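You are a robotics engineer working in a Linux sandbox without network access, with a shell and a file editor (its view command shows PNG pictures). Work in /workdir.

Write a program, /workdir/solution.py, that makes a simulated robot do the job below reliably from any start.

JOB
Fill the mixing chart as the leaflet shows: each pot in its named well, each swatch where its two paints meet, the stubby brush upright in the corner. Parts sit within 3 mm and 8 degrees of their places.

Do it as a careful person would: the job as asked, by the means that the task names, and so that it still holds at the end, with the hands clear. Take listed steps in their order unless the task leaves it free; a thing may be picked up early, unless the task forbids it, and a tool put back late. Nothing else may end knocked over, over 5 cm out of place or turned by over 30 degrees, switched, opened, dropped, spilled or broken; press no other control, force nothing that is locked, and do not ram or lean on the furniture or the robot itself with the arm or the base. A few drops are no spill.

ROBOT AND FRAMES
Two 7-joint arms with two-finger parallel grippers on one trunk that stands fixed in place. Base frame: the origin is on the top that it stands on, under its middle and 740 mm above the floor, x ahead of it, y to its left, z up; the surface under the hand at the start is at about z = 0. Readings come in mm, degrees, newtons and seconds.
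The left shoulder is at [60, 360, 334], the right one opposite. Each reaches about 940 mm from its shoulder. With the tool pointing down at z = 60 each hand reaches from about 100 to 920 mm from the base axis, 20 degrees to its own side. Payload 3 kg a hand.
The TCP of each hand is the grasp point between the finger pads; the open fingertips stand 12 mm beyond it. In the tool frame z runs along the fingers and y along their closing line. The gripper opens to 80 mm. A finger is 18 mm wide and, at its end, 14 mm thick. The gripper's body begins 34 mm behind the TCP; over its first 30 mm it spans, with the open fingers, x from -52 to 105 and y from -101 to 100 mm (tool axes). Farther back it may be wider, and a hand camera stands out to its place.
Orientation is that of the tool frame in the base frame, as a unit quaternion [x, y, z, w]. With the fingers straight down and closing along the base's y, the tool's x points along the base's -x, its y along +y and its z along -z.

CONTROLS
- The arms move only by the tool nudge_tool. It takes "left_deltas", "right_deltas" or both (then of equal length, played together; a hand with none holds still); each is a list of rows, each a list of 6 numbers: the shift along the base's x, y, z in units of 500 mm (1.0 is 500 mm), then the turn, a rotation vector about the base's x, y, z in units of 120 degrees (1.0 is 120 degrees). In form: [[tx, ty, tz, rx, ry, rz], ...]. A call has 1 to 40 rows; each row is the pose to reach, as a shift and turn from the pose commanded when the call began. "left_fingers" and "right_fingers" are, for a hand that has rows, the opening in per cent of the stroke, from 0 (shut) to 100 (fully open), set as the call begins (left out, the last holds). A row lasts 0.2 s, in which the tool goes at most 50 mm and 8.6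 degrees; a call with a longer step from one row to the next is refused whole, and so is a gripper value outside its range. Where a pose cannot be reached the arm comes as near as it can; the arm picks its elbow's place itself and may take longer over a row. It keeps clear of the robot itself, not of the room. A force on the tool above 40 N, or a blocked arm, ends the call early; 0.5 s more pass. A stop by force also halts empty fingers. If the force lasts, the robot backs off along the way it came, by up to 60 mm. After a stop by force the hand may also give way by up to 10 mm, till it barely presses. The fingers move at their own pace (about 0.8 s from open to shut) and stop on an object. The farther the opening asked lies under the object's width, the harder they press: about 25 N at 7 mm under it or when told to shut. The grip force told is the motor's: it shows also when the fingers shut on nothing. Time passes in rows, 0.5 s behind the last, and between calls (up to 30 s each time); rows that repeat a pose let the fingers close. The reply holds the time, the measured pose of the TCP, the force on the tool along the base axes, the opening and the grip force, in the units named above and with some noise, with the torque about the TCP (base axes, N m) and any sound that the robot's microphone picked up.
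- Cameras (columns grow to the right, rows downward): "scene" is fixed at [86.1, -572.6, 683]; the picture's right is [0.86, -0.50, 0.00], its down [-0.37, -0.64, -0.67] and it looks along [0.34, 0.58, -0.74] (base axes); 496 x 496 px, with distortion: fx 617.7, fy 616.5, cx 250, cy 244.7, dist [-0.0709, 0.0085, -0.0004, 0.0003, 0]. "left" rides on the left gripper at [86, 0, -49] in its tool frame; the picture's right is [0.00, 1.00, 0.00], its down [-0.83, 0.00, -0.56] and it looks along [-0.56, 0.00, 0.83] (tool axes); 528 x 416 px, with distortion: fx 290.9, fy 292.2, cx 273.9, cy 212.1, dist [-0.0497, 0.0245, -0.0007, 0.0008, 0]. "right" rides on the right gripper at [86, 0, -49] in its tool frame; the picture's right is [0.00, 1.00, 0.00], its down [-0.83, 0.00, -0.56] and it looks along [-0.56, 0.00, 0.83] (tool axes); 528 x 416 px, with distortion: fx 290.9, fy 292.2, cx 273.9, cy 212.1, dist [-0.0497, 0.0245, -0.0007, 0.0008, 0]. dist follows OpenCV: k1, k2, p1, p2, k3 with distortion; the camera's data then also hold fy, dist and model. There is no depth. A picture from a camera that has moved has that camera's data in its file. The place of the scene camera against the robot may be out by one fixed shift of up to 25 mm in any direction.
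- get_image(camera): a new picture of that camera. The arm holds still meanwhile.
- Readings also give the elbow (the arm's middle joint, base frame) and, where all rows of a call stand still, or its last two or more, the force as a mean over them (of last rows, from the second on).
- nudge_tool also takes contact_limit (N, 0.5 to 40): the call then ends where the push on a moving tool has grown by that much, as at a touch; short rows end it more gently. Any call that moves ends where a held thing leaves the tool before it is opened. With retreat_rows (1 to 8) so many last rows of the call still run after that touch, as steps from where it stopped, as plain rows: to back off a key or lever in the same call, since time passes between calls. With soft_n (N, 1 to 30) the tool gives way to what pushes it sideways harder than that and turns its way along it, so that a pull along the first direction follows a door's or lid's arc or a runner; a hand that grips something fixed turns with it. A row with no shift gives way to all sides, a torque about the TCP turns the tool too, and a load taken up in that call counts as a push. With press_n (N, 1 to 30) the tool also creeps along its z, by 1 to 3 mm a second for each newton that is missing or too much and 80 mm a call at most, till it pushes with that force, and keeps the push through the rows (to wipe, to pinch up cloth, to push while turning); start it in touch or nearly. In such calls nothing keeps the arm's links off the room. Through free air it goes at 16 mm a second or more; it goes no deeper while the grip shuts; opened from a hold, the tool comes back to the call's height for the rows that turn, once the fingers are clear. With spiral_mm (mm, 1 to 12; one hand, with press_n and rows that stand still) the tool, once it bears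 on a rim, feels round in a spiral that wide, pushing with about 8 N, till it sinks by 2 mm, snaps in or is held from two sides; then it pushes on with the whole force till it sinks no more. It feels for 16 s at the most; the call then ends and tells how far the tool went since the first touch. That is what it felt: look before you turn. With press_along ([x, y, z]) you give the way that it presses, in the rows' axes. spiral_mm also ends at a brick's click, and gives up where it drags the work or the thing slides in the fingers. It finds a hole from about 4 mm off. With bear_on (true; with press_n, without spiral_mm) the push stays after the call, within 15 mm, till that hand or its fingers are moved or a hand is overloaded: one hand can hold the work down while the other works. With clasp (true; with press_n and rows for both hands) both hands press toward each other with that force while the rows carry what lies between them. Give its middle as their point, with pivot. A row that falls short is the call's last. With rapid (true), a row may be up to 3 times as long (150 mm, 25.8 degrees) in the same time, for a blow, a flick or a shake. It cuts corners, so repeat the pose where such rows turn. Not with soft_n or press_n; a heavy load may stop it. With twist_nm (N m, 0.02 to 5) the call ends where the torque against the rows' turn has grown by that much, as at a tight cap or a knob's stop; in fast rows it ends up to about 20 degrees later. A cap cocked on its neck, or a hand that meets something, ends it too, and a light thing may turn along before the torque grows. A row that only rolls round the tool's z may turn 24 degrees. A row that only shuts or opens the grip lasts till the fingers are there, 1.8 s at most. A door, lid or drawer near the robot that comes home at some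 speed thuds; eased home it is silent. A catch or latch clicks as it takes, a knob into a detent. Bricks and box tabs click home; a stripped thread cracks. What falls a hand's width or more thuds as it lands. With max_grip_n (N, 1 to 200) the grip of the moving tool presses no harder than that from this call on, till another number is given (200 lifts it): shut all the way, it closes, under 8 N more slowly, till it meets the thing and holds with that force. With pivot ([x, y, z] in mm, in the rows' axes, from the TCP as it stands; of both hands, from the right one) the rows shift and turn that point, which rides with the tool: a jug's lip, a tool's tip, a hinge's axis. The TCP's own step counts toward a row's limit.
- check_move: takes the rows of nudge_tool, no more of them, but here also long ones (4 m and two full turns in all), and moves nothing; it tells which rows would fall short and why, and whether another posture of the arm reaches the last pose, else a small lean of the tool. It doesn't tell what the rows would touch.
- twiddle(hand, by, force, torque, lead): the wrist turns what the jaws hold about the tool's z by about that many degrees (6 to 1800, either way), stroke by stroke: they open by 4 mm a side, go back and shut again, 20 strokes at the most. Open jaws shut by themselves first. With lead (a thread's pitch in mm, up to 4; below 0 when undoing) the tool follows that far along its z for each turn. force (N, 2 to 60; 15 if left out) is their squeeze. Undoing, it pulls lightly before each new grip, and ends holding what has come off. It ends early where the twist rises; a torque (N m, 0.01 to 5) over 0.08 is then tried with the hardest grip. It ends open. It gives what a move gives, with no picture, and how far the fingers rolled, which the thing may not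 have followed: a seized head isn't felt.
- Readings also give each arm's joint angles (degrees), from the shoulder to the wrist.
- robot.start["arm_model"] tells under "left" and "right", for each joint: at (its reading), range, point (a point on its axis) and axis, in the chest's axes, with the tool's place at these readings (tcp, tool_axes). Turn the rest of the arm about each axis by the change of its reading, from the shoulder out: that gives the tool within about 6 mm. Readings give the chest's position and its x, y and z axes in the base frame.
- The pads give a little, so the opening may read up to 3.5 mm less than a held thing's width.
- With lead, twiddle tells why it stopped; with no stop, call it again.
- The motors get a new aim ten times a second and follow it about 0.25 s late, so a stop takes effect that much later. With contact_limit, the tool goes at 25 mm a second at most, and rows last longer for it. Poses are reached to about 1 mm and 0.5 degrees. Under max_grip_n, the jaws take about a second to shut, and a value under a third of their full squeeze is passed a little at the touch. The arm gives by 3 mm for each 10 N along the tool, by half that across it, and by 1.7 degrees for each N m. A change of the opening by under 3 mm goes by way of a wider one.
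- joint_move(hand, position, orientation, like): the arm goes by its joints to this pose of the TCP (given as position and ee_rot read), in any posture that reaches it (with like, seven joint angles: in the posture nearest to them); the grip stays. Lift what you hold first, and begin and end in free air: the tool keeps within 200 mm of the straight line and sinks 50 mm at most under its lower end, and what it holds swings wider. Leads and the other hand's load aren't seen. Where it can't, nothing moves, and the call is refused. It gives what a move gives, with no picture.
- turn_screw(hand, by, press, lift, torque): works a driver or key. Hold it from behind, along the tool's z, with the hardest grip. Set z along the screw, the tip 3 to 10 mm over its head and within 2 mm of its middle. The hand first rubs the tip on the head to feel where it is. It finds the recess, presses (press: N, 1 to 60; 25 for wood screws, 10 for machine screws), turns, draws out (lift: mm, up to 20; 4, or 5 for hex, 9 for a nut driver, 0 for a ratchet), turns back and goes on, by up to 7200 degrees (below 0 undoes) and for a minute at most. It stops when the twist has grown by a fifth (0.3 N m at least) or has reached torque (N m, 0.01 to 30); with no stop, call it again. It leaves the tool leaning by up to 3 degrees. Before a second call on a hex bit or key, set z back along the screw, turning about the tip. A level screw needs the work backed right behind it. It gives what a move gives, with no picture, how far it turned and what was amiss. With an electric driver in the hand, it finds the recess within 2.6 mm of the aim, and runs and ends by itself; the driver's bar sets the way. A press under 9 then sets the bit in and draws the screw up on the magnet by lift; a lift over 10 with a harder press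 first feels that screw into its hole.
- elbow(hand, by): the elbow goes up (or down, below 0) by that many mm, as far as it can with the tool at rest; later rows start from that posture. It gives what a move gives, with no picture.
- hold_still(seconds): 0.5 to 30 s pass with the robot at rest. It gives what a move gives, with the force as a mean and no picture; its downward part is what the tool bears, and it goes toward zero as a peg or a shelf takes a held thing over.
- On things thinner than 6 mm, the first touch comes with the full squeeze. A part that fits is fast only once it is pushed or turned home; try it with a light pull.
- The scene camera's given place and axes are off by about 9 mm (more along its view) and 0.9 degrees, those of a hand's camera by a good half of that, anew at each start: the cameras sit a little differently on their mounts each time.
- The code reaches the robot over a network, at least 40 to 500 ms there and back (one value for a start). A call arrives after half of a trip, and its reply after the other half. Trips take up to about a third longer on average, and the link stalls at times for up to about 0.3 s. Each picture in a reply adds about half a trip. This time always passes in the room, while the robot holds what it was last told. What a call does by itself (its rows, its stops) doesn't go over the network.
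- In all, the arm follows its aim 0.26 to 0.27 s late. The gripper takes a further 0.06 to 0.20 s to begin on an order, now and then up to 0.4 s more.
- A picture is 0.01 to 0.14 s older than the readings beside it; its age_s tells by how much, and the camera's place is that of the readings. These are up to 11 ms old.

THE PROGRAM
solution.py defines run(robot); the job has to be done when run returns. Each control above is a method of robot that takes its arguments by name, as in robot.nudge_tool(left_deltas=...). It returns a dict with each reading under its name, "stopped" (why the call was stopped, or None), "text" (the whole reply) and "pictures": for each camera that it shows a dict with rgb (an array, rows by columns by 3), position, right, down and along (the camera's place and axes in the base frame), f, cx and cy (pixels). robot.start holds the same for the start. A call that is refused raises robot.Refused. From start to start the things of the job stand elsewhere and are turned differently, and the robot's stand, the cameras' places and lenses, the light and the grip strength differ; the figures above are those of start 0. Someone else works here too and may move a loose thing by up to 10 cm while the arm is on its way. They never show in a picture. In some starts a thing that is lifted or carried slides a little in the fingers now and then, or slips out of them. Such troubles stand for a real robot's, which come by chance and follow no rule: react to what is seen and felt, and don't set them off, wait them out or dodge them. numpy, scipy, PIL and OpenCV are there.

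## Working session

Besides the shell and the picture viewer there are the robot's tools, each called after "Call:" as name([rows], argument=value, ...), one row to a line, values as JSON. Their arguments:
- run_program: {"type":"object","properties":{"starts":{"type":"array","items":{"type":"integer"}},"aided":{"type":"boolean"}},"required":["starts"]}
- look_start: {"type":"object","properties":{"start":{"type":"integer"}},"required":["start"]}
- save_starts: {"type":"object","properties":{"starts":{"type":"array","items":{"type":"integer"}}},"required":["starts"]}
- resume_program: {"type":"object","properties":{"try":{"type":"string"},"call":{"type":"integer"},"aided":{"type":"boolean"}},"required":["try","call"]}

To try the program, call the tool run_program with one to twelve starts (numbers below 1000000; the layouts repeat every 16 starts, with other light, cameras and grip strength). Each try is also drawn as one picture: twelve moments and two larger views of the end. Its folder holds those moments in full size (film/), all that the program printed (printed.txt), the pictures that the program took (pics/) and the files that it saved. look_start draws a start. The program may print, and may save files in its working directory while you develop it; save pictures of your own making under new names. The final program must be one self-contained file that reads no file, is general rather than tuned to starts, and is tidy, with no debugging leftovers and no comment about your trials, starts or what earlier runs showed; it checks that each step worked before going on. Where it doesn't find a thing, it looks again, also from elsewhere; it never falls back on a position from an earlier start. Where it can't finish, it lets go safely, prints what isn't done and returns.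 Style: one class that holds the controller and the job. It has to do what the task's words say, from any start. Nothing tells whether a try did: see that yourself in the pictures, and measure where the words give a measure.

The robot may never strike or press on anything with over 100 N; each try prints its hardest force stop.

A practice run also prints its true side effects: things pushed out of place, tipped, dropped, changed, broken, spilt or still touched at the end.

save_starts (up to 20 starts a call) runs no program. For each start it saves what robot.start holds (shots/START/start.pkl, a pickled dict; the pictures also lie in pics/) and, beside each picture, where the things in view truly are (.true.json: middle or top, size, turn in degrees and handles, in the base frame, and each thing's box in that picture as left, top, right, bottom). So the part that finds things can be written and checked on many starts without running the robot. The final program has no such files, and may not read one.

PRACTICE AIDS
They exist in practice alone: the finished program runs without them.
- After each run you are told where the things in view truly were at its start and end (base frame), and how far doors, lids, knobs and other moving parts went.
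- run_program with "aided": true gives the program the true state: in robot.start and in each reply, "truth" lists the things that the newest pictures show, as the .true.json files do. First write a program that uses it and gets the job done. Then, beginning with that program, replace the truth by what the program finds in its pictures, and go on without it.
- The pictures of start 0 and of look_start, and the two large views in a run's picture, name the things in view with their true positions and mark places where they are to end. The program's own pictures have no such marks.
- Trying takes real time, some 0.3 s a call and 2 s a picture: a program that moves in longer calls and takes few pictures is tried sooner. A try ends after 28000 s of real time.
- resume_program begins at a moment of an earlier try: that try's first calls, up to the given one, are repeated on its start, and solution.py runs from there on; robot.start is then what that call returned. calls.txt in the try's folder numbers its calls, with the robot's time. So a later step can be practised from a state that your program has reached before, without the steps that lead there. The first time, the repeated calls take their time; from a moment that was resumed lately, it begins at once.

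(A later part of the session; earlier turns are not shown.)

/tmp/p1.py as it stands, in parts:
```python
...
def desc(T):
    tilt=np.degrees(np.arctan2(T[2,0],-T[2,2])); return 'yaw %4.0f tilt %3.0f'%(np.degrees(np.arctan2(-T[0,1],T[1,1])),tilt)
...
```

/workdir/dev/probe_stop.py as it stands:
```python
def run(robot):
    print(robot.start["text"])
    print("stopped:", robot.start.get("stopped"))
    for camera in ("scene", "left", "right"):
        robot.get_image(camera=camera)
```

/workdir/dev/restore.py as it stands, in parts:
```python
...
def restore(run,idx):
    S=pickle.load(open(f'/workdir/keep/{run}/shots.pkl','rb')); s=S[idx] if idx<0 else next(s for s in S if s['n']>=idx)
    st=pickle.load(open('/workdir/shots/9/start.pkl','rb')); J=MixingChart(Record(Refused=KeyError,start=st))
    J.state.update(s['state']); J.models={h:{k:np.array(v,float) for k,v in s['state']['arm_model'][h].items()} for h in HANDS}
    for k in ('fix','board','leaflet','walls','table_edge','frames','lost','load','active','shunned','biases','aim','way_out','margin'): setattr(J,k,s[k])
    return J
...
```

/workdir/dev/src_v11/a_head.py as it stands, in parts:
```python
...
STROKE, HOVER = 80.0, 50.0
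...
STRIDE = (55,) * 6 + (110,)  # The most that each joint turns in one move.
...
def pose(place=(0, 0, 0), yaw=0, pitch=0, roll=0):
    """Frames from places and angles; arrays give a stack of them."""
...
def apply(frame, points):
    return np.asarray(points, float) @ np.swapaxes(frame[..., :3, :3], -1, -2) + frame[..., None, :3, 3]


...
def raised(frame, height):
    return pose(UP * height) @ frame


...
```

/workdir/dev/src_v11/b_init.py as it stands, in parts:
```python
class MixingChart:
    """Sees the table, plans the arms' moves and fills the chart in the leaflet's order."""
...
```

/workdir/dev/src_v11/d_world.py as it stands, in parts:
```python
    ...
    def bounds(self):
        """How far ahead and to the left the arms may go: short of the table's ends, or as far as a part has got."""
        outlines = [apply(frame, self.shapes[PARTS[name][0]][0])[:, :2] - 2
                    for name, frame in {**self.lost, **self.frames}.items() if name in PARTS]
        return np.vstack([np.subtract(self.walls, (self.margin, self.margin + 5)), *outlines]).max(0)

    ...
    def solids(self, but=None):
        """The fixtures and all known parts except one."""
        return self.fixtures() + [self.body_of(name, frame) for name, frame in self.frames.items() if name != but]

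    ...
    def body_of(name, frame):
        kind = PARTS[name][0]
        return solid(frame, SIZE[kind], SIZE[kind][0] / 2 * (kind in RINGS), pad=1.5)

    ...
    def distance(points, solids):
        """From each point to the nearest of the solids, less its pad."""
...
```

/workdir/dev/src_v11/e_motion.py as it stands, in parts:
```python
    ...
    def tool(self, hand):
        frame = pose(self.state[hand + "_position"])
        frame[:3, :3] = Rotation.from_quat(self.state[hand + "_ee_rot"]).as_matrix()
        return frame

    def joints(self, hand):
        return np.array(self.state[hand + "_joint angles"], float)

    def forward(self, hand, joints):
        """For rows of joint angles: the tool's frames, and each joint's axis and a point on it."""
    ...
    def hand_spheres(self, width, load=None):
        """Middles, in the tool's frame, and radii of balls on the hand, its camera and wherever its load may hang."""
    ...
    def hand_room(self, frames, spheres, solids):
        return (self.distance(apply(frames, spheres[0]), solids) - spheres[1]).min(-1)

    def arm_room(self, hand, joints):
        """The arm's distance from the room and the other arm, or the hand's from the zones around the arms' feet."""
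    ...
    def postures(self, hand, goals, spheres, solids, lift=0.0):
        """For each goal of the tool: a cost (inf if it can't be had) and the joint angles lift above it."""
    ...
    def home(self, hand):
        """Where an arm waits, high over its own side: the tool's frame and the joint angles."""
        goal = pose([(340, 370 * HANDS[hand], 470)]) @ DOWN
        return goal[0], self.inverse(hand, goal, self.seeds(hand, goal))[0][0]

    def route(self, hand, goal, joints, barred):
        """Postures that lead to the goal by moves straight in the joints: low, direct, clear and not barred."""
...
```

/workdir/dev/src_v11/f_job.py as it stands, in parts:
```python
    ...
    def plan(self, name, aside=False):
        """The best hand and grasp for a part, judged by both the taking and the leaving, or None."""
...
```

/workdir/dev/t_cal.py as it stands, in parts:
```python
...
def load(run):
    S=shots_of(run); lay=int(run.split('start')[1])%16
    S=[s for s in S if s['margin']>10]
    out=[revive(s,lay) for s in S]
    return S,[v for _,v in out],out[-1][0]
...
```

```bash
cd /workdir && sed -n 968,1390p solution.py
```

```text
                return
        raise RuntimeError("the views of the board do not agree")

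    def get_ready(self):
        """Raises the hands, finds board and room, calibrates both cameras on the board and surveys the table."""
        lifts = {hand: np.outer(np.linspace(0.1, 1, 10), [0, 0, (420 - self.tool(hand)[2, 3]) / 500, 0, 0, 0])
                 for hand in HANDS}
        self.call("nudge_tool", **{hand + "_deltas": rows.tolist() for hand, rows in lifts.items()})
        self.park("left")
        views = [self.find_board()]
        ahead, right, left = self.find_room()
        self.measure_room(ahead, right, left)
        self.study_board(views)
        views += ahead + right + left
        self.correct(views)
        leaflet = self.spot_leaflet(ahead[0], 0)
        self.leaflet = self.leaflet if leaflet is None else leaflet
        self.measure_room(ahead, right, left)
        self.margin = 7.0
        for yaw, slant in ((0, 5), (40, 20)):
            if len(self.frames) < len(PARTS):
                self.survey(views, yaw, slant)
        self.sort_names(views)

    def survey(self, views, yaw, slant):
        """Adds views of the whole table to the given ones, and finds the parts that are not known in them."""
        for y, x in product(np.linspace(self.table_edge + 180, self.walls[1] - 200, 4), (self.walls[0] - 240, 200)):
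            views += self.look_at((x, y, 0), 340, yaw, slant * np.sign(x - 300))
        tiles = self.table_points(36)
        tiles = tiles[~self.over_board(tiles, -10)]
        self.scan(views, sorted(tiles, key=lambda tile: -self.clutter(tile, views)), 0.1)

    def seek(self, name, last, turn=0):
        """Looks for a part from three sides around its last frame, farther out, then all over; True if it is found."""
        views, near = [], last[:3, 3]
        for distance, reach in ((230, 110), (340, 220)):
            for yaw, slant in ((0, 5), (65, 28), (-65, 28)):
                views += self.look_at((*near[:2], 0), distance, yaw + turn, slant)
            self.follow_board(views[-3:])
            self.review(views[-3:])
            self.scan(views, self.tiles(near, reach), 0.45)
            self.scan(views, self.tiles(near, min(reach, 150)), 0.25, tumbled=True)
            if name in self.frames:
                return True
        self.survey(views, 30 + turn, 15)
        return name in self.frames

    def follow_board(self, views):
        """Follows the board as it is nudged about and lines up the views that show it; False if they miss it."""
        parts = [self.body_of(*item) for item in self.frames.items()]
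        sightings = [(view, self.spot_board(view, self.board, 10, 2, parts, (9, 9, 0.5, 0.2, 0.2, 4), 0.42))
                     for view in views if self.support("board", self.board[None], [view], parts)[1] > 40]
        found = [(view, seen) for view, seen in sightings if seen is not None]
        if found:
            self.move_board(found[0][1])
        for view, seen in found[1:]:
            view.frame = found[0][1] @ inv(seen) @ view.frame
        return bool(found) or not sightings

    def check_board(self, views):
        """Follows the board; if the views miss it, it counts as lost and the last viewpoint is shunned."""
        if not self.follow_board(views):
            self.shunned.append((self.active, self.aim))
            self.lost["board"] = self.board
            raise RuntimeError("the board is not where it was")

    # ---- Choosing grasps and places ----

    def closing_lines(self, name):
        """The directions along which the fingers can close on a part, each with the part's width there."""
        kind, frame = PARTS[name][0], self.frames[name]
        size, axes = SIZE[kind], frame[:3, :3]
        if kind == "swatch":
            return [(axes[:, i] * side, size[i]) for i, side in product(range(3), (-1, 1)) if abs(axes[2, i]) < 0.72]
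        if abs(frame[2, 2]) > 0.95:
            return [(line, size[0]) for line in (frame @ pose(yaw=np.arange(0, 360, 15)))[:, :3, 0]]
        lines = [(unit(np.cross(axes[:, 2], UP)), size[0])]
        if kind == "pot" and abs(frame[2, 2]) < 0.5:
            lines.append((axes[:, 2], size[2]))
        return [(line * side, width) for (line, width), side in product(lines, (-1, 1))]

    def grasp_point(self, name, tilt):
        """Where the TCP takes a part: with the fingertips clear of what it lies on, and of the board once it sits."""
        kind, frame = PARTS[name][0], self.frames[name]
        upright, bottom = frame[2, 2] > 0.8, self.lowest(kind, frame)
        point = frame[:3, 3] + frame[:3, 2] * (GRIP_HEIGHT[kind] - SIZE[kind][2] / 2) * (upright or kind == "brush")
        floor = max(bottom + upright * DEPTH, BOARD[2] if self.over_board(point, 5) else 0)
        tips = 12 * np.cos(np.radians(tilt)) + 9 * np.sin(np.radians(abs(tilt)))
        point[2] = max(point[2], floor + tips + 2.5, 2 * frame[2, 3] - bottom - 27)
        return point

    def grasps(self, name, tilts, skews, shifts, gaps, short):
        """Ways to take a part. The fingers may lean, sit off its middle, or come askew so that closing turns it."""
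        kind, frame, options = PARTS[name][0], self.frames[name], []
        standing = kind in RINGS and abs(frame[2, 2]) > 0.95
        points = {tilt: self.grasp_point(name, tilt) for tilt in tilts}
        for line, width in self.closing_lines(name):
            fingers, slope = unit(line * line[2] - UP), np.degrees(np.arcsin(line[2]))
            axes = pose()
            axes[:3, :3] = np.c_[np.cross(line, fingers), line, fingers]
            length = norm(axes[:3, 0] @ frame[:3, :3] * SIZE[kind])
            turns = [(skew, 0) for skew in skews if abs(skew) <= 0.75 * length * (not standing)]
            turns += [(0, slope)] * int(abs(slope) > 6)
            offsets = np.unique(np.clip(shifts, *max(length / 2 - 11, 4.5) * np.array([-1, 1])))
            lifts = (0, 5) if standing and len(shifts) > 1 else (0,)
            for tilt, (skew, roll), shift, lift, gap in product(tilts, turns, offsets, lifts, gaps):
                square = pose(points[tilt] + UP * lift) @ axes @ pose((shift, 0, 0))
                leaning = pose(pitch=tilt) @ pose((0, 0, -short))
                load = Record(name=name, width=width, grip=inv(square @ leaning) @ frame, sure=True)
                cost = 0.5 * abs(tilt) + 0.7 * abs(slope) + 0.3 * abs(roll) + 2 * (abs(skew) + abs(shift) + lift)
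                cost += 22 * short + 35 * load.grip[2, 2] * (abs(frame[2, 2]) < 0.7)
                options.append(Record(tool=square @ pose(roll=roll) @ pose(yaw=skew) @ leaning, load=load,
                                      opening=width + gap + 16 * bool(skew), cost=cost + 3 * (16 - gap)))
        return options

    def free_spots(self, hand, name):
        """Open places on the table, near a part and in easy reach, where it could be taken up again in any way."""
        points, solids, spots = self.table_points(30), self.solids(name)[1:], []
        feet = {side: norm((points - model["point"][0])[:, :2], axis=1) for side, model in self.models.items()}
        merit = 3 * np.minimum(self.distance(points + UP * 10, solids), 65)
        merit += np.minimum(self.distance(points + UP * 70, solids), 150)
        merit += np.minimum(points[:, 1] - self.table_edge, 100) + np.minimum(points[:, 0], 220)
        merit += np.minimum(np.minimum(*feet.values()), 260) - np.maximum(feet[hand], 560)
        merit -= 0.1 * norm(points - self.frames[name][:3, 3], axis=1)
        for _ in range(4):
            spots.append(points[merit.argmax()])
            merit[norm(points - spots[-1], axis=1) < 65] = -np.inf
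        return spots

    def choose(self, hand, load, frames, costs, start):
        """The cheapest of the frames at which the hand can leave its load, or None."""
        tools, solids = frames @ inv(load.grip), self.solids(load.name)
        strains, postures = self.postures(hand, tools, self.hand_spheres(load.width + 8), solids, HOVER)
        totals = costs + strains + 0.08 * abs(postures - start).sum(1)
        best = totals.argmin()
        goal = Record(frame=frames[best], joints=postures[best], cost=totals[best], final=not np.any(costs))
        return goal if goal.cost < np.inf else None

    def layover(self, hand, load, start, limit):
        """Where to set a part down for a new grasp: turned toward upright if it can be, else flat, else as it is."""
        kind, loose = PARTS[load.name][0], pose(-self.frames[load.name][:3, 3]) @ self.frames[load.name]
        line = (loose @ inv(load.grip))[:3, 1]
        level = moved(loose, np.r_[0, 0, 0, unit(np.cross(UP, line)) * np.degrees(np.arcsin(line[2]))])
        frame = self.settled(kind, level)
        line, options = (frame @ inv(load.grip))[:3, 1], [(550, raised(loose, 10 - self.lowest(kind, loose)))]
        for turn, lean in product((0, 90, -90), (0, 22, -22)) if load.sure else [(0, 0)]:
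            rest, turned = (moved(frame, np.r_[0, 0, 0, line * angle]) for angle in (turn, turn + lean))
            if not lean or (kind != "brush" and lean * turn <= 0):
                options.append((150 * (2 - rest[2, 2]) + abs(lean), raised(turned, -self.lowest(kind, turned))))
        spots, yaws = self.free_spots(hand, load.name), np.arange(-120, 240, 30)
        for cost, turned in sorted((option for option in options if option[0] < limit), key=lambda option: option[0]):
            frames = np.concatenate([pose(spot, yaws) @ turned for spot in spots])
            unturned = (turned[2, 2] < 0.7) * (yaws < 60)
            costs = cost + np.add.outer(12 * np.arange(len(spots)), 40 * unturned).ravel()
            choice = self.choose(hand, load, frames, costs, start)
            if choice:
                return choice
        return None

    def destination(self, hand, load, start, aside, limit=np.inf):
        """The part's place on the chart if it can go there as it is held, else a place on the table, else None."""
        yaws = np.arange(0, 360, 15 if PARTS[load.name][0] in RINGS else 180)
        goal = None if aside or not load.sure else self.choose(hand, load, self.slot(load.name, yaws), 0, start)
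        return goal or (self.layover(hand, load, start, limit) if limit > 150 else None)

    def plan(self, name, aside=False):
        """The best hand and grasp for a part, judged by both the taking and the leaving, or None."""
        solids, best, limit = self.solids(), None, np.inf
        for *variants, enough in GRASPS:
            grasps = self.grasps(name, *variants)
            for hand, opening in product(HANDS, sorted({grasp.opening for grasp in grasps})):
                group = [grasp for grasp in grasps if grasp.opening == opening]
                tools, spheres = np.array([grasp.tool for grasp in group]), self.hand_spheres(opening)
                costs, postures = self.postures(hand, tools, spheres, solids, HOVER)
                costs += [grasp.cost for grasp in group] + 0.03 * abs(postures - self.joints(hand)).sum(1)
                costs += 5 * np.clip(6 - self.hand_room(tools, spheres, self.solids(name)[1:]), 0, 6)
                costs += 8 * (hand != self.active) + 0.06 * max(0, -HANDS[hand] * tools[0, 1, 3])
                for i in np.argsort(costs)[:3 if self.frames[name][2, 2] > 0.7 else 8]:
                    load, left = group[i].load, limit - costs[i] if costs[i] < limit else 0
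                    goal = left and self.destination(hand, load, postures[i], aside, left)
                    if goal and goal.cost < left:
                        best = Record(hand=hand, joints=postures[i], aside=aside, final=goal.final, **vars(group[i]))
                        limit = costs[i] + goal.cost
            if limit < enough + 150 * aside:
                break
        return best

    def make_way(self, name, spot, seated):
        """A plan that sets aside the nearest other part around a spot, or None; placed ones only if seated is set."""
        gaps = {other: norm(frame[:2, 3] - spot[:2]) + 45 * self.seated(other)
                for other, frame in self.frames.items() if other != name and (seated or not self.seated(other))}
        plans = (self.plan(other, aside=True) for other in sorted(gaps, key=gaps.get) if gaps[other] < 150)
        return next(filter(None, plans), None)

    def next_step(self, name, staged):
        """A plan for the part itself, or for another that is in its way, or None."""
        place = self.slot(name)[:3, 3]
        if not self.vacant(name):
            return self.make_way(name, place, False)
        plan, spot = self.plan(name), self.frames[name][:3, 3]
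        if not plan:
            return self.make_way(name, spot, self.over_board(spot))
        if sum(norm(failed[:2, 3] - spot[:2]) < 30 for _, failed in self.shunned) > 6:
            return self.make_way(name, spot, False) or plan
        return staged and not plan.final and self.make_way(name, place, False) or plan

    # ---- Handling ----

    def pick(self, plan):
        """Looks at the part from just above, grasps it and lifts it."""
        hand, name = plan.hand, plan.load.name
        before, above = self.frames[name], raised(plan.tool, HOVER)
        self.travel(hand, above, plan.joints)
        self.set_fingers(plan.opening)
        self.review([self.look()], [name])
        if self.lost:
            raise RuntimeError(f"not where it was: {', '.join(self.lost)}")
        tool = self.frames[name] @ inv(before) @ plan.tool
        if self.hand_room(tool, self.hand_spheres(plan.opening), self.solids()) < -1.5:
            raise RuntimeError(f"the hand has no room at the {name}")
        self.way_out = raised(tool, HOVER)
        stopped = self.slide(self.way_out) or self.slide(tool, contact_limit=5)
        if not stopped and norm(between(self.tool(hand), tool)) < 3.5:
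            self.set_fingers(0)
            width, held = self.state[hand + "_width"] + 0.7, inv(self.tool(hand))
            if -5.5 < width - plan.load.width < 9:
                sure = width < plan.load.width + 1.5
                grip = pose((held @ tool)[:3, 3] * (1, 0, 1)) @ plan.load.grip if sure else held @ self.frames[name]
                self.load = Record(name=name, width=max(width, plan.load.width), grip=grip, sure=sure)
                self.rise()
                return
            self.set_fingers(width + 8)
        self.shunned.append((hand, above))
        self.lose(name)
        raise RuntimeError(f"the fingers got no hold of the {name}")

    def rise(self):
        """Brings the hand back up the way it came down."""
        if self.way_out is not None:
            self.slide(raised(self.aim, self.way_out[2, 3] - self.aim[2, 3]))
            self.way_out = None

    def gauge(self, view):
        """Measures how the part sits between the fingers, if it shows; tells whether it has slid there."""
        name, tool = self.load.name, self.tool(view.hand)
        kind, axes = PARTS[name][0], level_axes(tool)
        guess, _ = self.search(kind, self.frames[name][None], [view], [], grid(span(2, 1), span(1.5, 0.75), 0) @ axes.T)
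        kept, support = self.fit(kind, guess, [view], [], (2, 1.5, 0.3, 0.5, 1, 1), axes)
        frame, best, pads = kept, support + 0.06, apply(tool, grid((-7, 0, 7), 0, (0, 6, 12)))
        for angle in span(36, 6):
            frames = [moved(kept, np.r_[axes @ (x, 0, z), axes[:, 1] * angle])
                      for x, z in grid(span(8, 4), np.arange(-22, 7, 2))]
            start, _ = self.search(kind, np.array(frames), [view], [], grid(span(2, 1), span(0.7, 0.7), 0) @ axes.T)
            found, merit = self.fit(kind, start, [view], [], (2, 1.5, 2, 0.5, 4, 1), axes)
            change = norm(between(kept, found) * np.repeat([1, 0.7], 3))
            held = self.distance(pads, [solid(found, SIZE[kind])]).min() < 1
            if held and change > 1.5 and merit - 0.004 * change > best:
                frame, best = found, merit - 0.004 * change
        if best < 0.5:
            self.load.sure = False
            return False
        self.frames[name], self.load.grip = frame, inv(tool) @ frame
        return frame is not kept

    def insert(self, slot):
        """Lowers the held part into its place, feeling for it where it meets the rim; tells whether it went in."""
        name, tool = self.load.name, slot @ inv(self.load.grip)
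        axes, offsets = level_axes(tool), grid(span(4, 0.25), span(4, 0.25), 0)
        bias = self.biases.setdefault((self.active, PARTS[name][0]), np.zeros(3))
        belief = np.exp(-norm((offsets - bias) / (2, 1.1, 1), axis=1) ** 2)
        for _ in range(4):
            aim = pose(axes @ offsets[belief.argmax()]) @ tool
            if self.slide(raised(aim, DEPTH + 3.5), contact_limit=6):
                return False
            if not self.slide(raised(aim, -2.5), 2.5, contact_limit=3.5):
                self.load.sure = False
                return False
            *landed, height = (self.frames[name] - slot)[:3, 3] @ axes
            if height < 3:
                bias[:2] += 0.4 * (landed - bias[:2])
                return True
            belief *= 1 - 0.9 * np.exp(-(norm(offsets[:, :2] - landed, axis=1) / 0.9) ** 2)
        self.nudge(np.zeros((2, 6)), press_n=3, spiral_mm=4, press_along=[0, 0, -1])
        self.aim = self.tool(self.active)
        return self.frames[name][2, 3] - slot[2, 3] < 3

    def set_down(self):
        """Lowers the held part straight down until it touches; tells whether it did."""
        name = self.load.name
        rest = raised(self.aim, -self.lowest(PARTS[name][0], self.frames[name]))
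        return bool(self.slide(raised(rest, 6), contact_limit=4) or self.slide(raised(rest, -20), 2.5, contact_limit=3))

    def release(self):
        width, self.load = self.state[self.active + "_width"], None
        self.set_fingers(width + 8.5)
        self.rise()

    def deliver(self, aside):
        """Takes the held part to its place or to a free spot on the table, lets go there and checks the result."""
        hand, name, misses = self.active, self.load.name, 0
        for _ in range(6):
            goal = self.destination(hand, self.load, self.joints(hand), aside or misses > 1)
            if not goal:
                break
            self.travel(hand, raised(goal.frame @ inv(self.load.grip), HOVER), goal.joints)
            view, board = self.look(), self.board
            if self.gauge(view) or (goal.final and not self.load.sure):
                continue
            if goal.final:
                self.check_board([view])
            frame, self.way_out = self.board @ inv(board) @ goal.frame, self.aim
            if self.insert(frame) if goal.final else self.set_down():
                self.release()
                self.frames[name] = frame if goal.final else self.settled(PARTS[name][0], self.frames[name])
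                view = self.look()
                if goal.final:
                    self.check_board([view])
                self.review([view], [name])
                return
            misses += 1
            self.rise()
        raise RuntimeError(f"the {name} could not be left where it should")

    def let_go(self):
        """Lowers the held part straight down until it rests, and opens the fingers there."""
        name, self.way_out = self.load.name, self.aim
        self.set_down()
        self.release()
        self.lose(name)

    # ---- The job ----

    def recover(self):
        """Gets back to a safe state: the hand up and empty, and everything found that was lost."""
        self.rise()
        if self.load:
            try:
                self.deliver(aside=True)
            except RuntimeError:
                if self.load:
                    self.let_go()
        if self.lost.pop("board", None) is not None:
            self.find_board()
        for _ in range(3):
            if self.lost:
                name = next(iter(self.lost))
                self.seek(name, self.lost[name])
                self.lost.pop(name, None)

    def place(self, name):
        """Brings one part to its place, over as many grasps as it takes."""
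        last, staged = self.board, False
        for _ in range(18):
            try:
                last = self.lost.get(name, last)
                self.recover()
                if self.seated(name):
                    return
                if name not in self.frames:
                    if any(self.seek(name, last, turn) for turn in (-30, 30)):
                        continue
                    return
                frame, plan = self.frames[name], self.next_step(name, staged and self.frames[name][2, 2] > 0.9)
                if not plan:
                    return
                self.pick(plan)
                self.deliver(plan.aside)
                staged = not plan.final and frame[2, 2] > 0.9
            except self.troubles as trouble:
                self.report(trouble)

    def fill(self):
        """Places the parts in the leaflet's order, going back for any that had to make way, until one fails."""
        self.shunned.clear()
        for _ in range(2 * len(PARTS)):
            waiting = [name for name in PARTS if not self.seated(name)]
            if not waiting:
                return
            self.place(waiting[0])
            if not self.seated(waiting[0]):
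                return

    def inspect(self):
        """Looks over the whole chart from three sides and checks each part that is taken to be in its place."""
        views = []
        for yaw, slant in ((0, 5), (60, 25), (-60, 25)):
            views += self.look_at(self.board[:3, 3], 270, yaw, slant)
        self.check_board(views)
        self.review(views, [name for name in PARTS if self.seated(name)], 0.3)
        self.sort_names(views)

    @staticmethod
    def report(trouble):
        print(f"Trouble: {trouble}.")

    def finish(self):
        """Lets go, clears the hands away and tells what is not done."""
        for step in (self.rise, lambda: self.load and self.let_go(), lambda: self.active and self.park(self.active)):
            try:
                step()
            except self.troubles as trouble:
                self.report(trouble)
        missing = [name for name in PARTS if not self.seated(name)]
        print(f"Not in place: {', '.join(missing)}." if missing else "The chart is complete.")

    def run(self):
        try:
            self.get_ready()
            for _ in range(3):
                self.fill()
                self.inspect()
                if all(map(self.seated, PARTS)):
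                    break
        except self.troubles as trouble:
            self.report(trouble)
        finally:
            self.finish()


def run(robot):
    MixingChart(robot).run()
```

```bash
cd /workdir && cat > dev/t_hit.py <<'E'
exec(open('/workdir/dev/vt.py').read())
J=MixingChart(Record(Refused=KeyError,start=pickle.load(open('/workdir/shots/11/start.pkl','rb'))))
T=pose((431.5,425.8,81.2)); T[:3,:3]=Rotation.from_quat([0.235,0.881,0.101,-0.398]).as_matrix()
print('tool axes\n',T[:3,:3])
for c in ((387,397),(389,397),(385,399)):
    B=pose((*c,40)); body=J.body_of('brush',B)
    ring=np.array([(c[0]+9*np.cos(a),c[1]+9*np.sin(a),80) for a in np.radians(np.arange(0,360,60))]+[(*c,80)])
    if c==(387,397): print(apply(inv(T),ring))
    P,R=J.hand_spheres(79.6); d=J.distance(apply(T,P),[body])-R+1.5; i=np.argsort(d)[:4]
    print(c,'nearest',[(P[k].tolist(),R[k],round(d[k],1)) for k in i])
    for dz in (-4,-8,-14,-25,-39,-50,-64):
        print('  dz',dz,[round(float(J.hand_room(raised(T,dz),J.hand_spheres(w),[body])),1) for w in (79.6,46,40)],end='')
    print()
E
python3 dev/t_hit.py; python3 - <<'E'
import cv2,numpy as np
A=cv2.imread('/workdir/runs/038_start251/pics/127_scene.png')[90:230,90:230]
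B=cv2.imread('/workdir/runs/038_start251/pics/128_left.png')[::-1,::-1]
cv2.imwrite('/workdir/pics/m2.png',np.hstack([cv2.resize(A,(700,700),interpolation=cv2.INTER_CUBIC),cv2.resize(B,(888,700),interpolation=cv2.INTER_CUBIC)]))
E
```

```text
tool axes
 [[-0.57  0.49 -0.65]
 [ 0.33  0.87  0.37]
 [ 0.75 -0.01 -0.66]]
[[  9.82 -42.57  13.49]
 [ 15.   -38.02  19.28]
 [ 20.16 -42.48  25.16]
 [ 20.13 -51.47  25.26]
 [ 14.96 -56.02  19.47]
 [  9.8  -51.57  13.59]
 [ 14.98 -47.02  19.38]]
(387, 397) nearest [([7.0, -51.8, 10.0], np.int64(2), np.float64(1.2)), ([7.0, -41.8, 10.0], np.int64(2), np.float64(1.4)), ([-7.0, -51.8, 10.0], np.int64(2), np.float64(10.1)), ([-7.0, -41.8, 10.0], np.int64(2), np.float64(10.2))]
  dz -4 [-0.3, 3.7, 5.9]  dz -8 [-0.3, 3.7, 5.9]  dz -14 [-0.3, 3.7, 5.9]  dz -25 [-0.3, 3.7, 5.9]  dz -39 [-0.3, 3.7, 5.9]  dz -50 [-0.3, 3.7, 5.9]  dz -64 [-0.3, 3.7, 5.9]
(389, 397) nearest [([7.0, -41.8, 10.0], np.int64(2), np.float64(-0.6)), ([7.0, -51.8, 10.0], np.int64(2), np.float64(0.1)), ([-7.0, -41.8, 10.0], np.int64(2), np.float64(8.3)), ([-7.0, -51.8, 10.0], np.int64(2), np.float64(8.7))]
  dz -4 [-2.1, 1.8, 4.1]  dz -8 [-2.1, 1.8, 4.1]  dz -14 [-2.1, 1.8, 4.1]  dz -25 [-2.1, 1.8, 4.1]  dz -39 [-2.1, 1.8, 4.1]  dz -50 [-2.1, 1.8, 4.1]  dz -64 [-2.1, 1.8, 4.1]
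(385, 399) nearest [([7.0, -41.8, 10.0], np.int64(2), np.float64(3.7)), ([7.0, -51.8, 10.0], np.int64(2), np.float64(4.0)), ([-7.0, -41.8, 10.0], np.int64(2), np.float64(12.7)), ([-7.0, -51.8, 10.0], np.int64(2), np.float64(13.0))]
  dz -4 [2.2, 5.3, 7.2]  dz -8 [2.2, 5.3, 7.2]  dz -14 [2.2, 5.3, 7.2]  dz -25 [2.2, 5.3, 7.2]  dz -39 [2.2, 5.3, 7.2]  dz -50 [2.2, 5.3, 7.2]  dz -64 [2.2, 5.3, 7.2]
```

View /workdir/pics/m2.png

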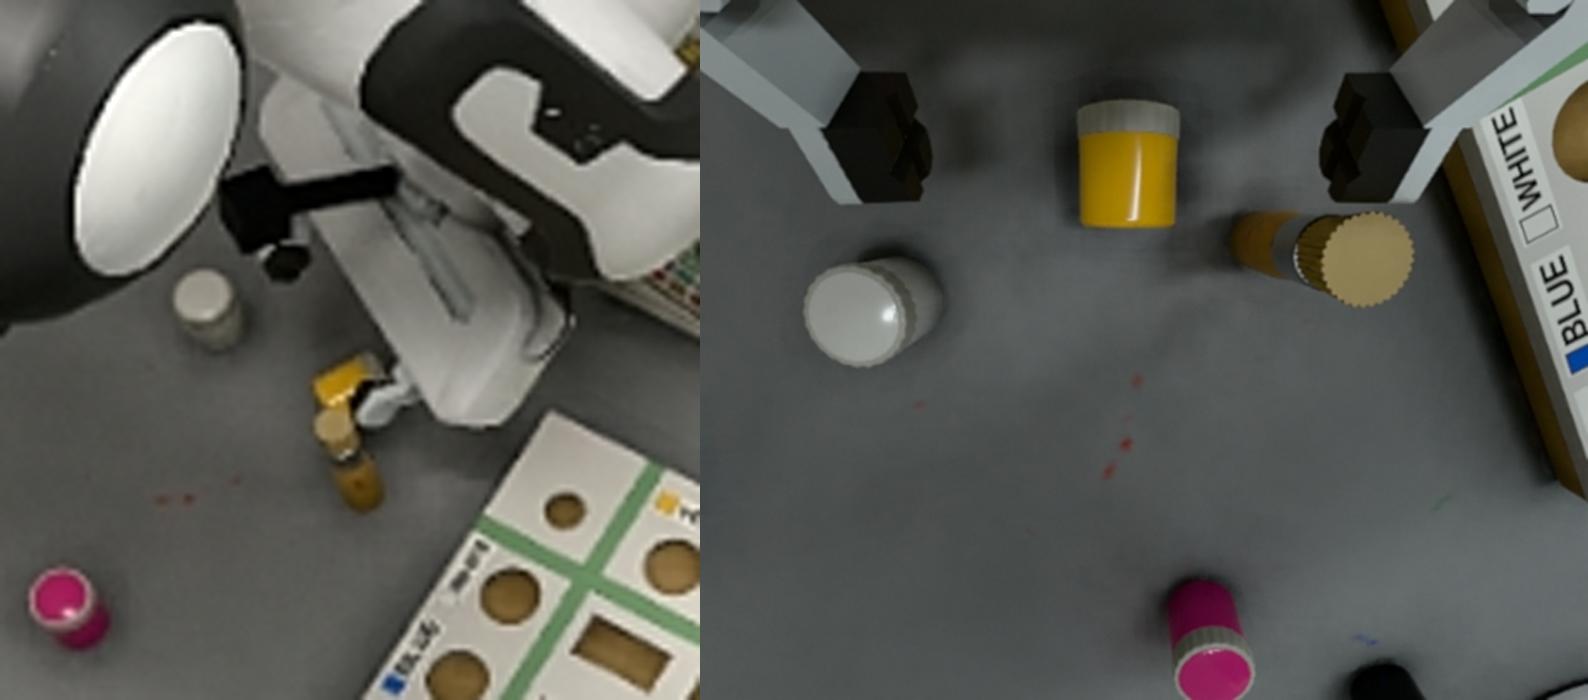

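```bash
cd /workdir && cp dev/probe_stop.py solution.py
```

```text
(no output)
```

Call:
resume_program(try="037_start265", call=199)

```text
start 265: the simulator could not run this start; take another
```

```bash
cd /workdir && cp dev/final_v11.py solution.py; ls runs | tail -3; ls runs/037_start265/film; python3 - <<'E'
import glob,os,cv2,numpy as np
fs=['runs/037_start265/pics/%s.png'%n for n in ('193_left','217_left','227_left','233_left','250_left','258_left')]+sorted(glob.glob('runs/037_start265/film/*'))[3:5]
ims=[]
for f in fs:
    I=cv2.imread(f)
    I=cv2.resize(I,(528,416)) if 'film' in f else I[::-1,::-1].copy()
    cv2.putText(I,os.path.basename(f),(5,22),0,.7,(0,0,255),2); ims.append(cv2.resize(I,None,fx=.8,fy=.8,interpolation=cv2.INTER_AREA))
cv2.imwrite('pics/m2.png',np.vstack([np.hstack(ims[i:i+4]) for i in range(0,len(ims),4)]))
E
```

```text
037_start265
038_start251
039_start265
00_0s.png
01_53s.png
02_80s.png
03_131s.png
04_209s.png
05_301s.png
06_388s.png
07_568s.png
08_780s.png
09_1011s.png
10_1122s.png
11_1298s.png
```

View /workdir/pics/m2.png

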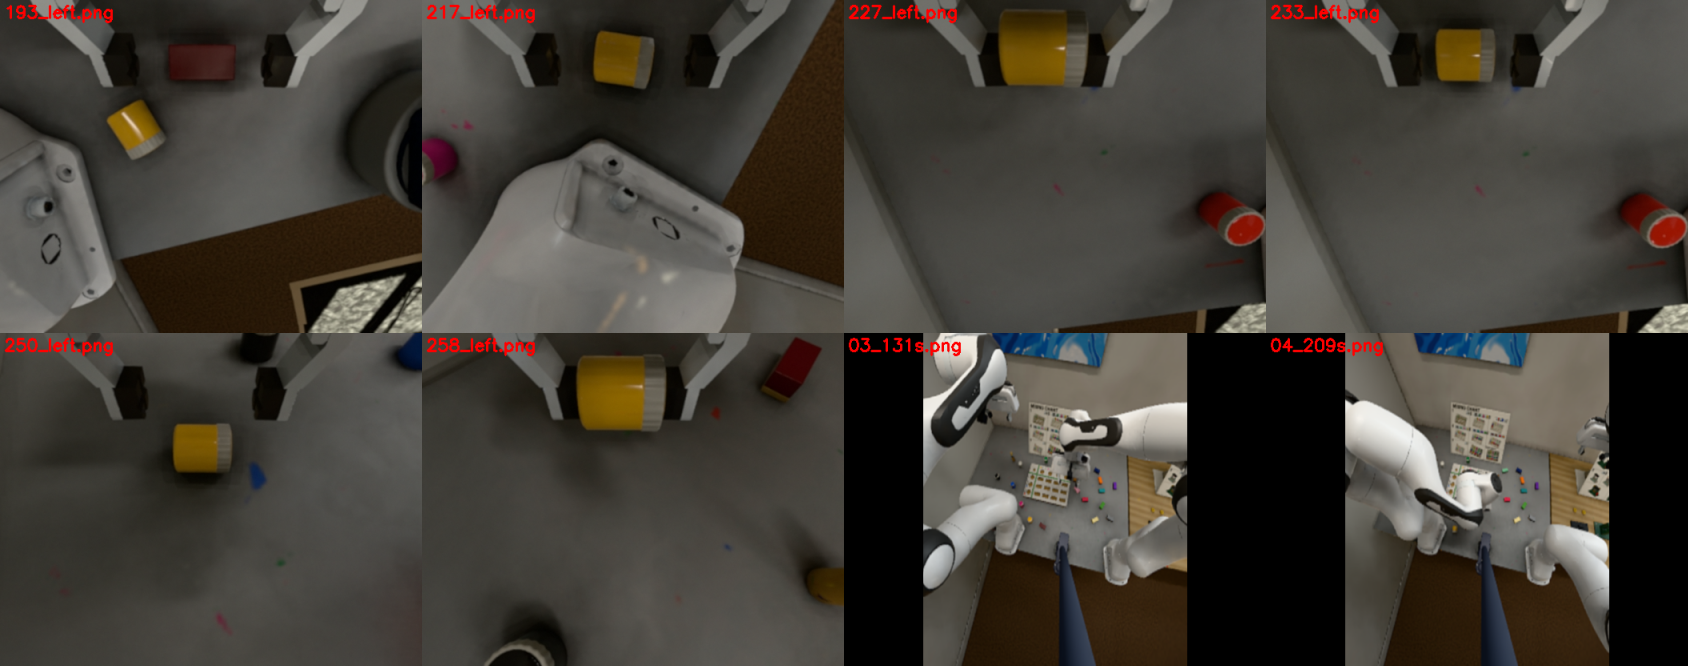

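```bash
cd /workdir && cat build.sh; ls src dev | tr '\n' ' '; echo; cat dev/restore.py; echo ----; head -40 dev/t_plan.py; echo ----; cat dev/x_two.py; echo ---; cat src/z*debug*.py 2>/dev/null | head -70
```

```text
#!/bin/bash
cd /workdir/src; cat [a-y]_*.py z_${1:-debug}.py $2 > ../solution.py; python3 -m py_compile ../solution.py && wc -l ../solution.py
dev: __pycache__ ba.py base.py cal.pkl cal0.pkl cal_ring.py cal_swatch.py data.py ed.py ends.py final_v10.py final_v11.py final_v9.py kin.py m248.py measure.py mosaic.py order.py probe_stop.py restore.py room.pkl src_v1 src_v10 src_v11 src_v2 src_v3 src_v4 src_v5 src_v6 src_v6a src_v7 src_v8 src_v9 t_cal.py t_gauge.py t_hit.py t_leaf.py t_noise.py t_plan.py t_scan.py t_wall.py vt.py world0.pkl world1.pkl world10.pkl world11.pkl world12.pkl world13.pkl world14.pkl world15.pkl world2.pkl world3.pkl world4.pkl world5.pkl world6.pkl world7.pkl world8.pkl world9.pkl x_leaf.py x_two.py x_wall.py z.py  src: a_head.py b_init.py c_vision.py d_world.py e_motion.py f_job.py z_debug.py z_final.py 
exec(open('/workdir/dev/t_plan.py').read().split('for s in map')[0])
def restore(run,idx):
    S=pickle.load(open(f'/workdir/keep/{run}/shots.pkl','rb')); s=S[idx] if idx<0 else next(s for s in S if s['n']>=idx)
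    st=pickle.load(open('/workdir/shots/9/start.pkl','rb')); J=MixingChart(Record(Refused=KeyError,start=st))
    J.state.update(s['state']); J.models={h:{k:np.array(v,float) for k,v in s['state']['arm_model'][h].items()} for h in HANDS}
    for k in ('fix','board','leaflet','walls','table_edge','frames','lost','load','active','shunned','biases','aim','way_out','margin'): setattr(J,k,s[k])
    return J
if __name__=='__main__':
  for run,n in (('034_start233',98),('034_start217',95)):
    J=restore(run,n); print(run,[m['point'][0] for m in J.models.values()])
    me=J.frames['magenta pot'][:3,3]; print({k:(f[:2,3].round().tolist(),round(norm(f[:3,3]-me))) for k,f in J.frames.items() if norm(f[:3,3]-me)<260})
    for gone in (['blue pot'],['brush'],['blue pot','brush']):
        keep=dict(J.frames); [J.frames.pop(g) for g in gone]; p=J.plan('magenta pot'); J.frames=keep
        print(gone,p and (p.hand,desc(p.tool),p.tool[:3,3],p.cost,J.arm_room(p.hand,p.joints[None])))
----
exec(open('/workdir/dev/vt.py').read())
cv2.setNumThreads(1)
def desc(T):
    tilt=np.degrees(np.arctan2(T[2,0],-T[2,2])); return 'y%.0f t%.0f'%(np.degrees(np.arctan2(-T[0,1],T[1,1])),tilt)
for s in map(int,sys.argv[1:]):
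    st=pickle.load(open(f'/workdir/shots/{s}/start.pkl','rb')); J=MixingChart(Record(Refused=KeyError,start=st))
    J.board,J.fix,(J.leaflet,J.walls,J.table_edge),J.frames=pickle.load(open(f'/workdir/dev/world{s}.pkl','rb'))
    J.walls=[J.walls[0]+11,J.walls[1]-5]; J.margin=7
    def put(h,q):
        F=J.forward(h,q[None])[0][0]; J.state[h+'_joint angles']=q; J.state[h+'_position']=F[:3,3]; J.state[h+'_ee_rot']=Rotation.from_matrix(F[:3,:3]).as_quat(); J.state[h+'_width']=30
    for h in HANDS: put(h,J.home(h)[1])
    t0=time.time(); vias=0; picks=0
    for n in PARTS:
        staged=False
        for k in range(5):
            if J.seated(n): break
            t=time.time(); p=J.next_step(n,staged)
            if not p: print(s,n,J.frames[n][:3,3],'NO PLAN'); break
            h=p.hand; m=p.load.name; picks+=1
            if J.active not in (None,h): put(J.active,J.home(J.active)[1])
            J.active=h
            try:
                r1=J.route(h,raised(p.tool,HOVER),p.joints,set()); put(h,p.joints); J.load=p.load
                g=J.destination(h,p.load,p.joints,p.aside)
                r2=J.route(h,raised(g.frame@inv(p.load.grip),HOVER),g.joints,set())
            except RuntimeError as e: print(s,n,e); r1=r2=[]
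            put(h,g.joints); J.load=None; vias+=len(r1)+len(r2)-2
            if p.cost>14.5 or not g.final: print(s,m.ljust(17),J.frames[m][:3,3].round(),h,desc(p.tool),'z%.0f'%p.tool[2,3],'w',p.opening,'cost %.0f'%p.cost,'slot' if g.final else g.frame[:3,3].round(),len(r1),len(r2),'%.1fs'%(time.time()-t))
            J.frames[m]=g.frame; staged=not g.final
    print(s,'total %.0f s'%(time.time()-t0),'vias',vias,'picks',picks,flush=True)
----
Debug.fill = lambda self: [self.place(n) for n in list(PARTS)[:2]]
def _stop(self): raise RuntimeError('end of scenario')
Debug.inspect = _stop
---
import pickle, time, traceback, copy
np.set_printoptions(precision=2, suppress=True, linewidth=200)
def _d(T):
    return '%s y%.0f t%.0f' % (T[:3, 3].round(1), np.degrees(np.arctan2(-T[0, 1], T[1, 1])), np.degrees(np.arctan2(T[2, 0], -T[2, 2])))
class Debug(MixingChart):
    def __init__(self, robot):
        self.f = open('log.txt', 'w'); self.n = 0; self.t0 = time.time(); self.shots = []; self.events = []; self.pecks = 0; self.sup = None
        super().__init__(robot)
    def log(self, *a):
        print('%4d %6.1f %5.0f' % (self.n, self.state['t'], time.time() - self.t0), *a, file=self.f, flush=True)
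    def report(self, t):
        self.log('TROUBLE', t, traceback.format_exc() if isinstance(t, ValueError) else ''); self.events.append('%d:%s' % (self.n, str(t).replace('the ', '').replace(' swatch', '')[:34]))
    def call(self, control, **a):
        self.n += 1; h = self.active or 'left'; held = self.load and self.load.name
        try: r = super().call(control, **a)
        except self.robot.Refused as e:
            extra = ''
            if control == 'joint_move':
                q = np.array([a['like']]); T = self.forward(h, q)[0]
                extra = (_d(T[0]), q.round(), 'arm', self.arm_room(h, q).round(), 'hand', self.hand_room(T, self.hand_spheres(self.state[h + '_width']), self.fixtures()[3:] + self.other_arm(h)).round())
            self.log('REFUSED', control, h, extra or a, e); raise
        except RuntimeError:
            self.log('SLIP', control, held, _d(self.tool(h)), self.state['stopped']); raise
        if control == 'joint_move':
            q = self.joints(h)[None]
            self.log('  jm', h, _d(self.tool(h)), 'err', norm(self.tool(h)[:3, 3] - a['position']).round(1), 'dq', abs(self.joints(h) - a['like']).max().round(0), self.joints(h).round(), 'w', self.state[h + '_width'], 'arm', self.arm_room(h, q).round(), r or '')
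        if r and 'as much as was asked' not in r: self.log('STOP', control, r, self.state[h + '_contact_force'], _d(self.tool(h)))
        if any(w in self.state['text'] for w in ('sound', 'thud', 'click', 'heard')): self.log('SOUND', [l for l in self.state['text'].split('\n') if any(w in l for w in ('sound', 'thud', 'click', 'heard'))])
        return r
    def slide(self, goal, *a, **k):
        hand = self.active; q = self.joints(hand); r = super().slide(goal, *a, **k)
        self.log('  sl', goal[:3, 3].round(1), 'err', between(goal, self.tool(hand)), k.get('contact_limit', ''), 'F', self.state[hand + '_contact_force'], 'dq', abs(self.joints(hand) - q).max().round(0), 'w', self.state[hand + '_width'], (r or '')[:18])
        if k.get('contact_limit') == 3.5:
            self.pecks += 1; self.log('  peck', ((self.frames[self.load.name] - self._slot)[:3, 3] @ level_axes(goal)), np.array(self.state[hand + '_contact_force']) @ level_axes(goal))
        return r
    def insert(self, slot):
        self._slot = slot; p = self.pecks; r = super().insert(slot); T = self.tool(self.active)
        self.log('INSERT', self.load.name, self.active, r, self.pecks - p, (self.frames[self.load.name] - slot)[:3, 3] @ level_axes(T), _d(T)); return r
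    def set_fingers(self, width):
        super().set_fingers(width); hand = self.active; self.log('  fingers', round(width, 1), self.state[hand + '_width'], self.state[hand + '_grip_force'], 'F', self.state[hand + '_contact_force'])
    def develop(self, hand, picture):
        if hasattr(self, 'load'):
            self.n += 1
            self.shots.append(copy.deepcopy(dict(n=self.n, hand=hand, pic={k: v for k, v in picture.items() if k != 'rgb'}, state={k: v for k, v in self.state.items() if k not in ('pictures', 'truth')},
                 **{k: getattr(self, k) for k in ('fix', 'board', 'leaflet', 'walls', 'table_edge', 'frames', 'lost', 'load', 'active', 'shunned', 'biases', 'aim', 'way_out', 'margin')})))
            self.log('  look', hand, len(self.shots) - 1)
        return super().develop(hand, picture)
    def calibrate(self, s, reach):
        r = super().calibrate(s, reach); self.log('CAL', r, len(s), self.board[:3, 3], bearing(self.board[:3, 0]).round(2), [between(pose(), f) for f in self.fix.values()]); return r
    def measure_room(self, *a):
        super().measure_room(*a); self.log('ROOM', np.round(self.walls), round(self.table_edge), self.leaflet[:3, 3].round())
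    def scan(self, *a, **k):
        old = set(self.frames)
        if len(old) == len(PARTS): return
        super().scan(*a, **k)
        self.log('SCAN', a[2:], k, {n: (self.frames[n][:3, 3].round().tolist(), self.frames[n][2, 2].round(2).item()) for n in self.frames if n not in old}, 'missing', [n for n in PARTS if n not in self.frames])
    def plan(self, name, *a, **k):
        p = super().plan(name, *a, **k)
        self.log('PLAN', name, self.frames[name][:3, 3].round(), self.frames[name][2, :3], p and (p.hand, _d(p.tool), int(p.opening), 'final' if p.final else 'layover', p.aside)); return p
    def refine(self, *a):
        r = super().refine(*a); self.ref = r; return r
    def track(self, name, views, least):
        old = self.frames[name]; seated = self.seated(name); super().track(name, views, least)
        self.log('TRACK' if least > .26 else '  track', name, 'seated' if seated else 'loose', 'ok' if name in self.frames else 'LOST', between(old, self.ref[0]), 'sup %.2f' % self.ref[1])
    def sort_names(self, views):
        old = dict(self.frames); super().sort_names(views)
        ch = [n for n in old if old[n] is not self.frames.get(n)]
        self.log('NAMES', ch)
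        if ch: self.events.append('renamed %s' % ch)
    def fit(self, kind, start, *a, **k):
```

```bash
cd /workdir && cat > dev/t_265.py <<'E'
exec(open('/workdir/dev/restore.py').read().split("if __name__")[0])
import json
J=restore('034_start233',98); print(J.walls,J.bounds(),{k:f[:2,3].round().tolist() for k,f in J.frames.items() if f[1,3]>380})
def put(h,q,w=44):
    F=J.forward(h,q[None])[0][0]; J.state[h+'_joint angles']=q; J.state[h+'_position']=F[:3,3]; J.state[h+'_ee_rot']=Rotation.from_matrix(F[:3,:3]).as_quat(); J.state[h+'_width']=w
d=json.load(open('/workdir/runs/037_start265/pics/233_left.json')); M=pose(d['position']); M[:3,:3]=np.c_[d['right'],d['down'],d['along']]; T=M@inv(J.camera)
J.load=None; J.active='left'; J.shunned=[]; put('right',J.home('right')[1],80)
J.frames['maroon swatch']=pose((580,602,10),20); J.frames.pop('yellow pot')
c,q=J.postures('left',raised(T,-50)[None],J.hand_spheres(43),J.solids(),50); print(c,q); put('left',q[0])
J.frames['yellow pot']=pose((218,627,15),-100,90)
for k in range(3):
    p=J.plan('yellow pot'); above=raised(p.tool,HOVER); print(p.hand,desc(p.tool),p.tool[:3,3],p.opening,p.joints,J.arm_room('left',p.joints[None]))
    try:
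        r=J.route('left',above,p.joints,[]); s=J.joints('left')
        for t in r:
            for like in np.linspace(s,t,int((abs(t-s)/STRIDE).max())+2)[1:]:
                F=J.forward('left',like[None])[0]; print('   ',like.round(),F[0,:3,3].round(),desc(F[0]),'arm',J.arm_room('left',like[None]).round(),'hand',J.hand_room(F,J.hand_spheres(44),J.solids()).round())
            s=t
        put('left',p.joints)
    except RuntimeError as e: print('  ',e)
    J.shunned.append(('left',above))
E
python3 dev/t_265.py; grep -h -i "STOP" keep/*/log.txt runs/*/log.txt 2>/dev/null | grep joint_move | cut -c1-330 | sort -u | head -12
```

```text
[np.float64(741.144742453516), np.float64(762.2903214925002)] [734.14 750.29] {'red pot': [76.0, 496.0], 'black pot': [317.0, 561.0], 'white pot': [438.0, 414.0], 'blue pot': [288.0, 424.0], 'brush': [467.0, 485.0]}
[10.88] [[-29.92  18.62 -10.05 147.63 -41.25  61.66 -14.24]]
left y80 t-15 [218.   627.    16.42] 46.0 [-154.22   28.2    74.29  164.92 -109.66   27.28  102.55] [25.56]
   no clear way for the arm
left y-84 t48 [218.54 621.83  21.9 ] 56.0 [  11.69    5.7   -56.48  169.28 -125.     39.67   -4.63] [55.85]
    [ -9.  12. -33. 158. -83.  51.  -9.] [210. 673.  86.] y-48 t57 arm [53.] hand [27.]
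    [  12.    6.  -56.  169. -125.   40.   -5.] [219. 622.  72.] y-84 t48 arm [56.] hand [32.]
left y-10 t15 [218.   627.    16.42] 51.0 [-45.62   3.5  -13.75 164.85 -38.51  21.49 -32.25] [46.75]
    [-17.   5. -35. 167. -82.  31. -18.] [197. 604.  59.] y-46 t33 arm [36.] hand [13.]
    [-46.   3. -14. 165. -39.  21. -32.] [218. 627.  66.] y-10 t15 arm [47.] hand [22.]
 250  380.8   280 STOP joint_move stopped (right hand): the held thing left the tool; the commanded pose is now the measured one [1.3, 0.0, 1.0] t: 380.8 | left_position: [340.1, 370.2, 470.2] | left_ee_rot: [-0.001, 1.0, -0.002, 0.0] | left_contact_force: [0.5, 0.1, 0.0] | left_ft_torque: [0.02, -0.02, -0.01] | left_width: 79.4
 448  937.1  1921 STOP joint_move stopped (right hand): the arm was blocked (hand on something outside); the commanded pose is now the measured one [0.7, 0.7, 0.5] [ 569.2 -281.7  172. ] y-32 t39
 892 1666.3  1233 SLIP joint_move navy swatch [316.4  45.1  84.6] y90 t0 stopped (right hand): the held thing left the tool; the commanded pose is now the measured one
1449 2684.0  2139 SLIP joint_move brush [419.  293.6 116.3] y179 t0 stopped (left hand): the held thing left the tool; the commanded pose is now the measured one
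1479 2771.3  2270 STOP joint_move stopped (left hand): the held thing left the tool; the commanded pose is now the measured one [0.2, -0.3, 0.2] [419.5 295.3 117.3] y-75 t0
2117 4168.3  3802 STOP joint_move stopped (left hand): the held thing left the tool; the commanded pose is now the measured one [0.2, 0.6, 0.2] [387.  505.2  75.8] y-31 t2
2396 4724.1  4289 SLIP joint_move maroon swatch [ 357.  -308.5   69.4] y30 t28 stopped (right hand): the held thing left the tool; the commanded pose is now the measured one
```

```bash
cd /workdir && python3 - <<'E'
s=open('dev/t_265.py').read()
head=s.split("J.frames['yellow pot']=pose((218")[0].replace("print(J.walls","0 and print(J.walls").replace("print(c,q); ","")
open('dev/t_265b.py','w').write(head+'''
rng=np.random.default_rng(int(sys.argv[1])); q0=q[0]
J.walls=[w+rng.normal()*3 for w in J.walls]
J.frames['yellow pot']=pose((218.5+rng.normal(),629+rng.normal(),15),-100+rng.normal()*1.5,90)
for k in range(2):
    put('left',q0)
    p=J.plan('yellow pot'); above=raised(p.tool,HOVER); out=[]
    try:
        r=J.route('left',above,p.joints,[]); s=J.joints('left')
        for t in r:
            for like in np.linspace(s,t,int((abs(t-s)/STRIDE).max())+2)[1:]:
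                F=J.forward('left',like[None])[0]; out.append(('   ',like.round(),F[0,:3,3].round(),desc(F[0]),'arm',J.arm_room('left',like[None]).round(),'hand',J.hand_room(F,J.hand_spheres(44),J.solids()).round()))
            s=t
    except RuntimeError as e: pass
    print(sys.argv[1],k,desc(p.tool),p.joints.round(),len(out))
    if len(out)>=5 and k: [print(*o) for o in out]
    J.shunned.append(('left',above))
''')
E
nproc; for i in 1 2 3 4 5 6; do OMP_NUM_THREADS=1 python3 dev/t_265b.py $i > /tmp/o$i.txt & done; wait; cat /tmp/o[1-6].txt | cut -c1-130
```

```text
2
1 0 y81 t-15 [-155.   29.   75.  165. -109.   29.  103.] 6
1 1 y-83 t48 [  12.    6.  -57.  169. -123.   39.   -5.] 2
2 0 y83 t-15 [-156.   31.   76.  165. -109.   30.  104.] 0
2 1 y-81 t48 [  14.    6.  -57.  169. -121.   39.   -5.] 2
3 0 y79 t-15 [-153.   27.   73.  165. -110.   26.  102.] 0
3 1 y-85 t48 [  11.    6.  -56.  169. -126.   40.   -4.] 2
4 0 y78 t-15 [-150.   25.   71.  164. -110.   23.  102.] 5
4 1 y-86 t48 [  10.    6.  -55.  169. -129.   40.   -4.] 2
5 0 y82 t-15 [-154.   29.   75.  165. -109.   29.  103.] 0
5 1 y-82 t48 [  12.    6.  -57.  169. -123.   39.   -5.] 2
6 0 y82 t-15 [-155.   29.   75.  165. -109.   28.  103.] 6
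6 1 y-82 t48 [  12.    6.  -57.  169. -124.   39.   -5.] 2
```

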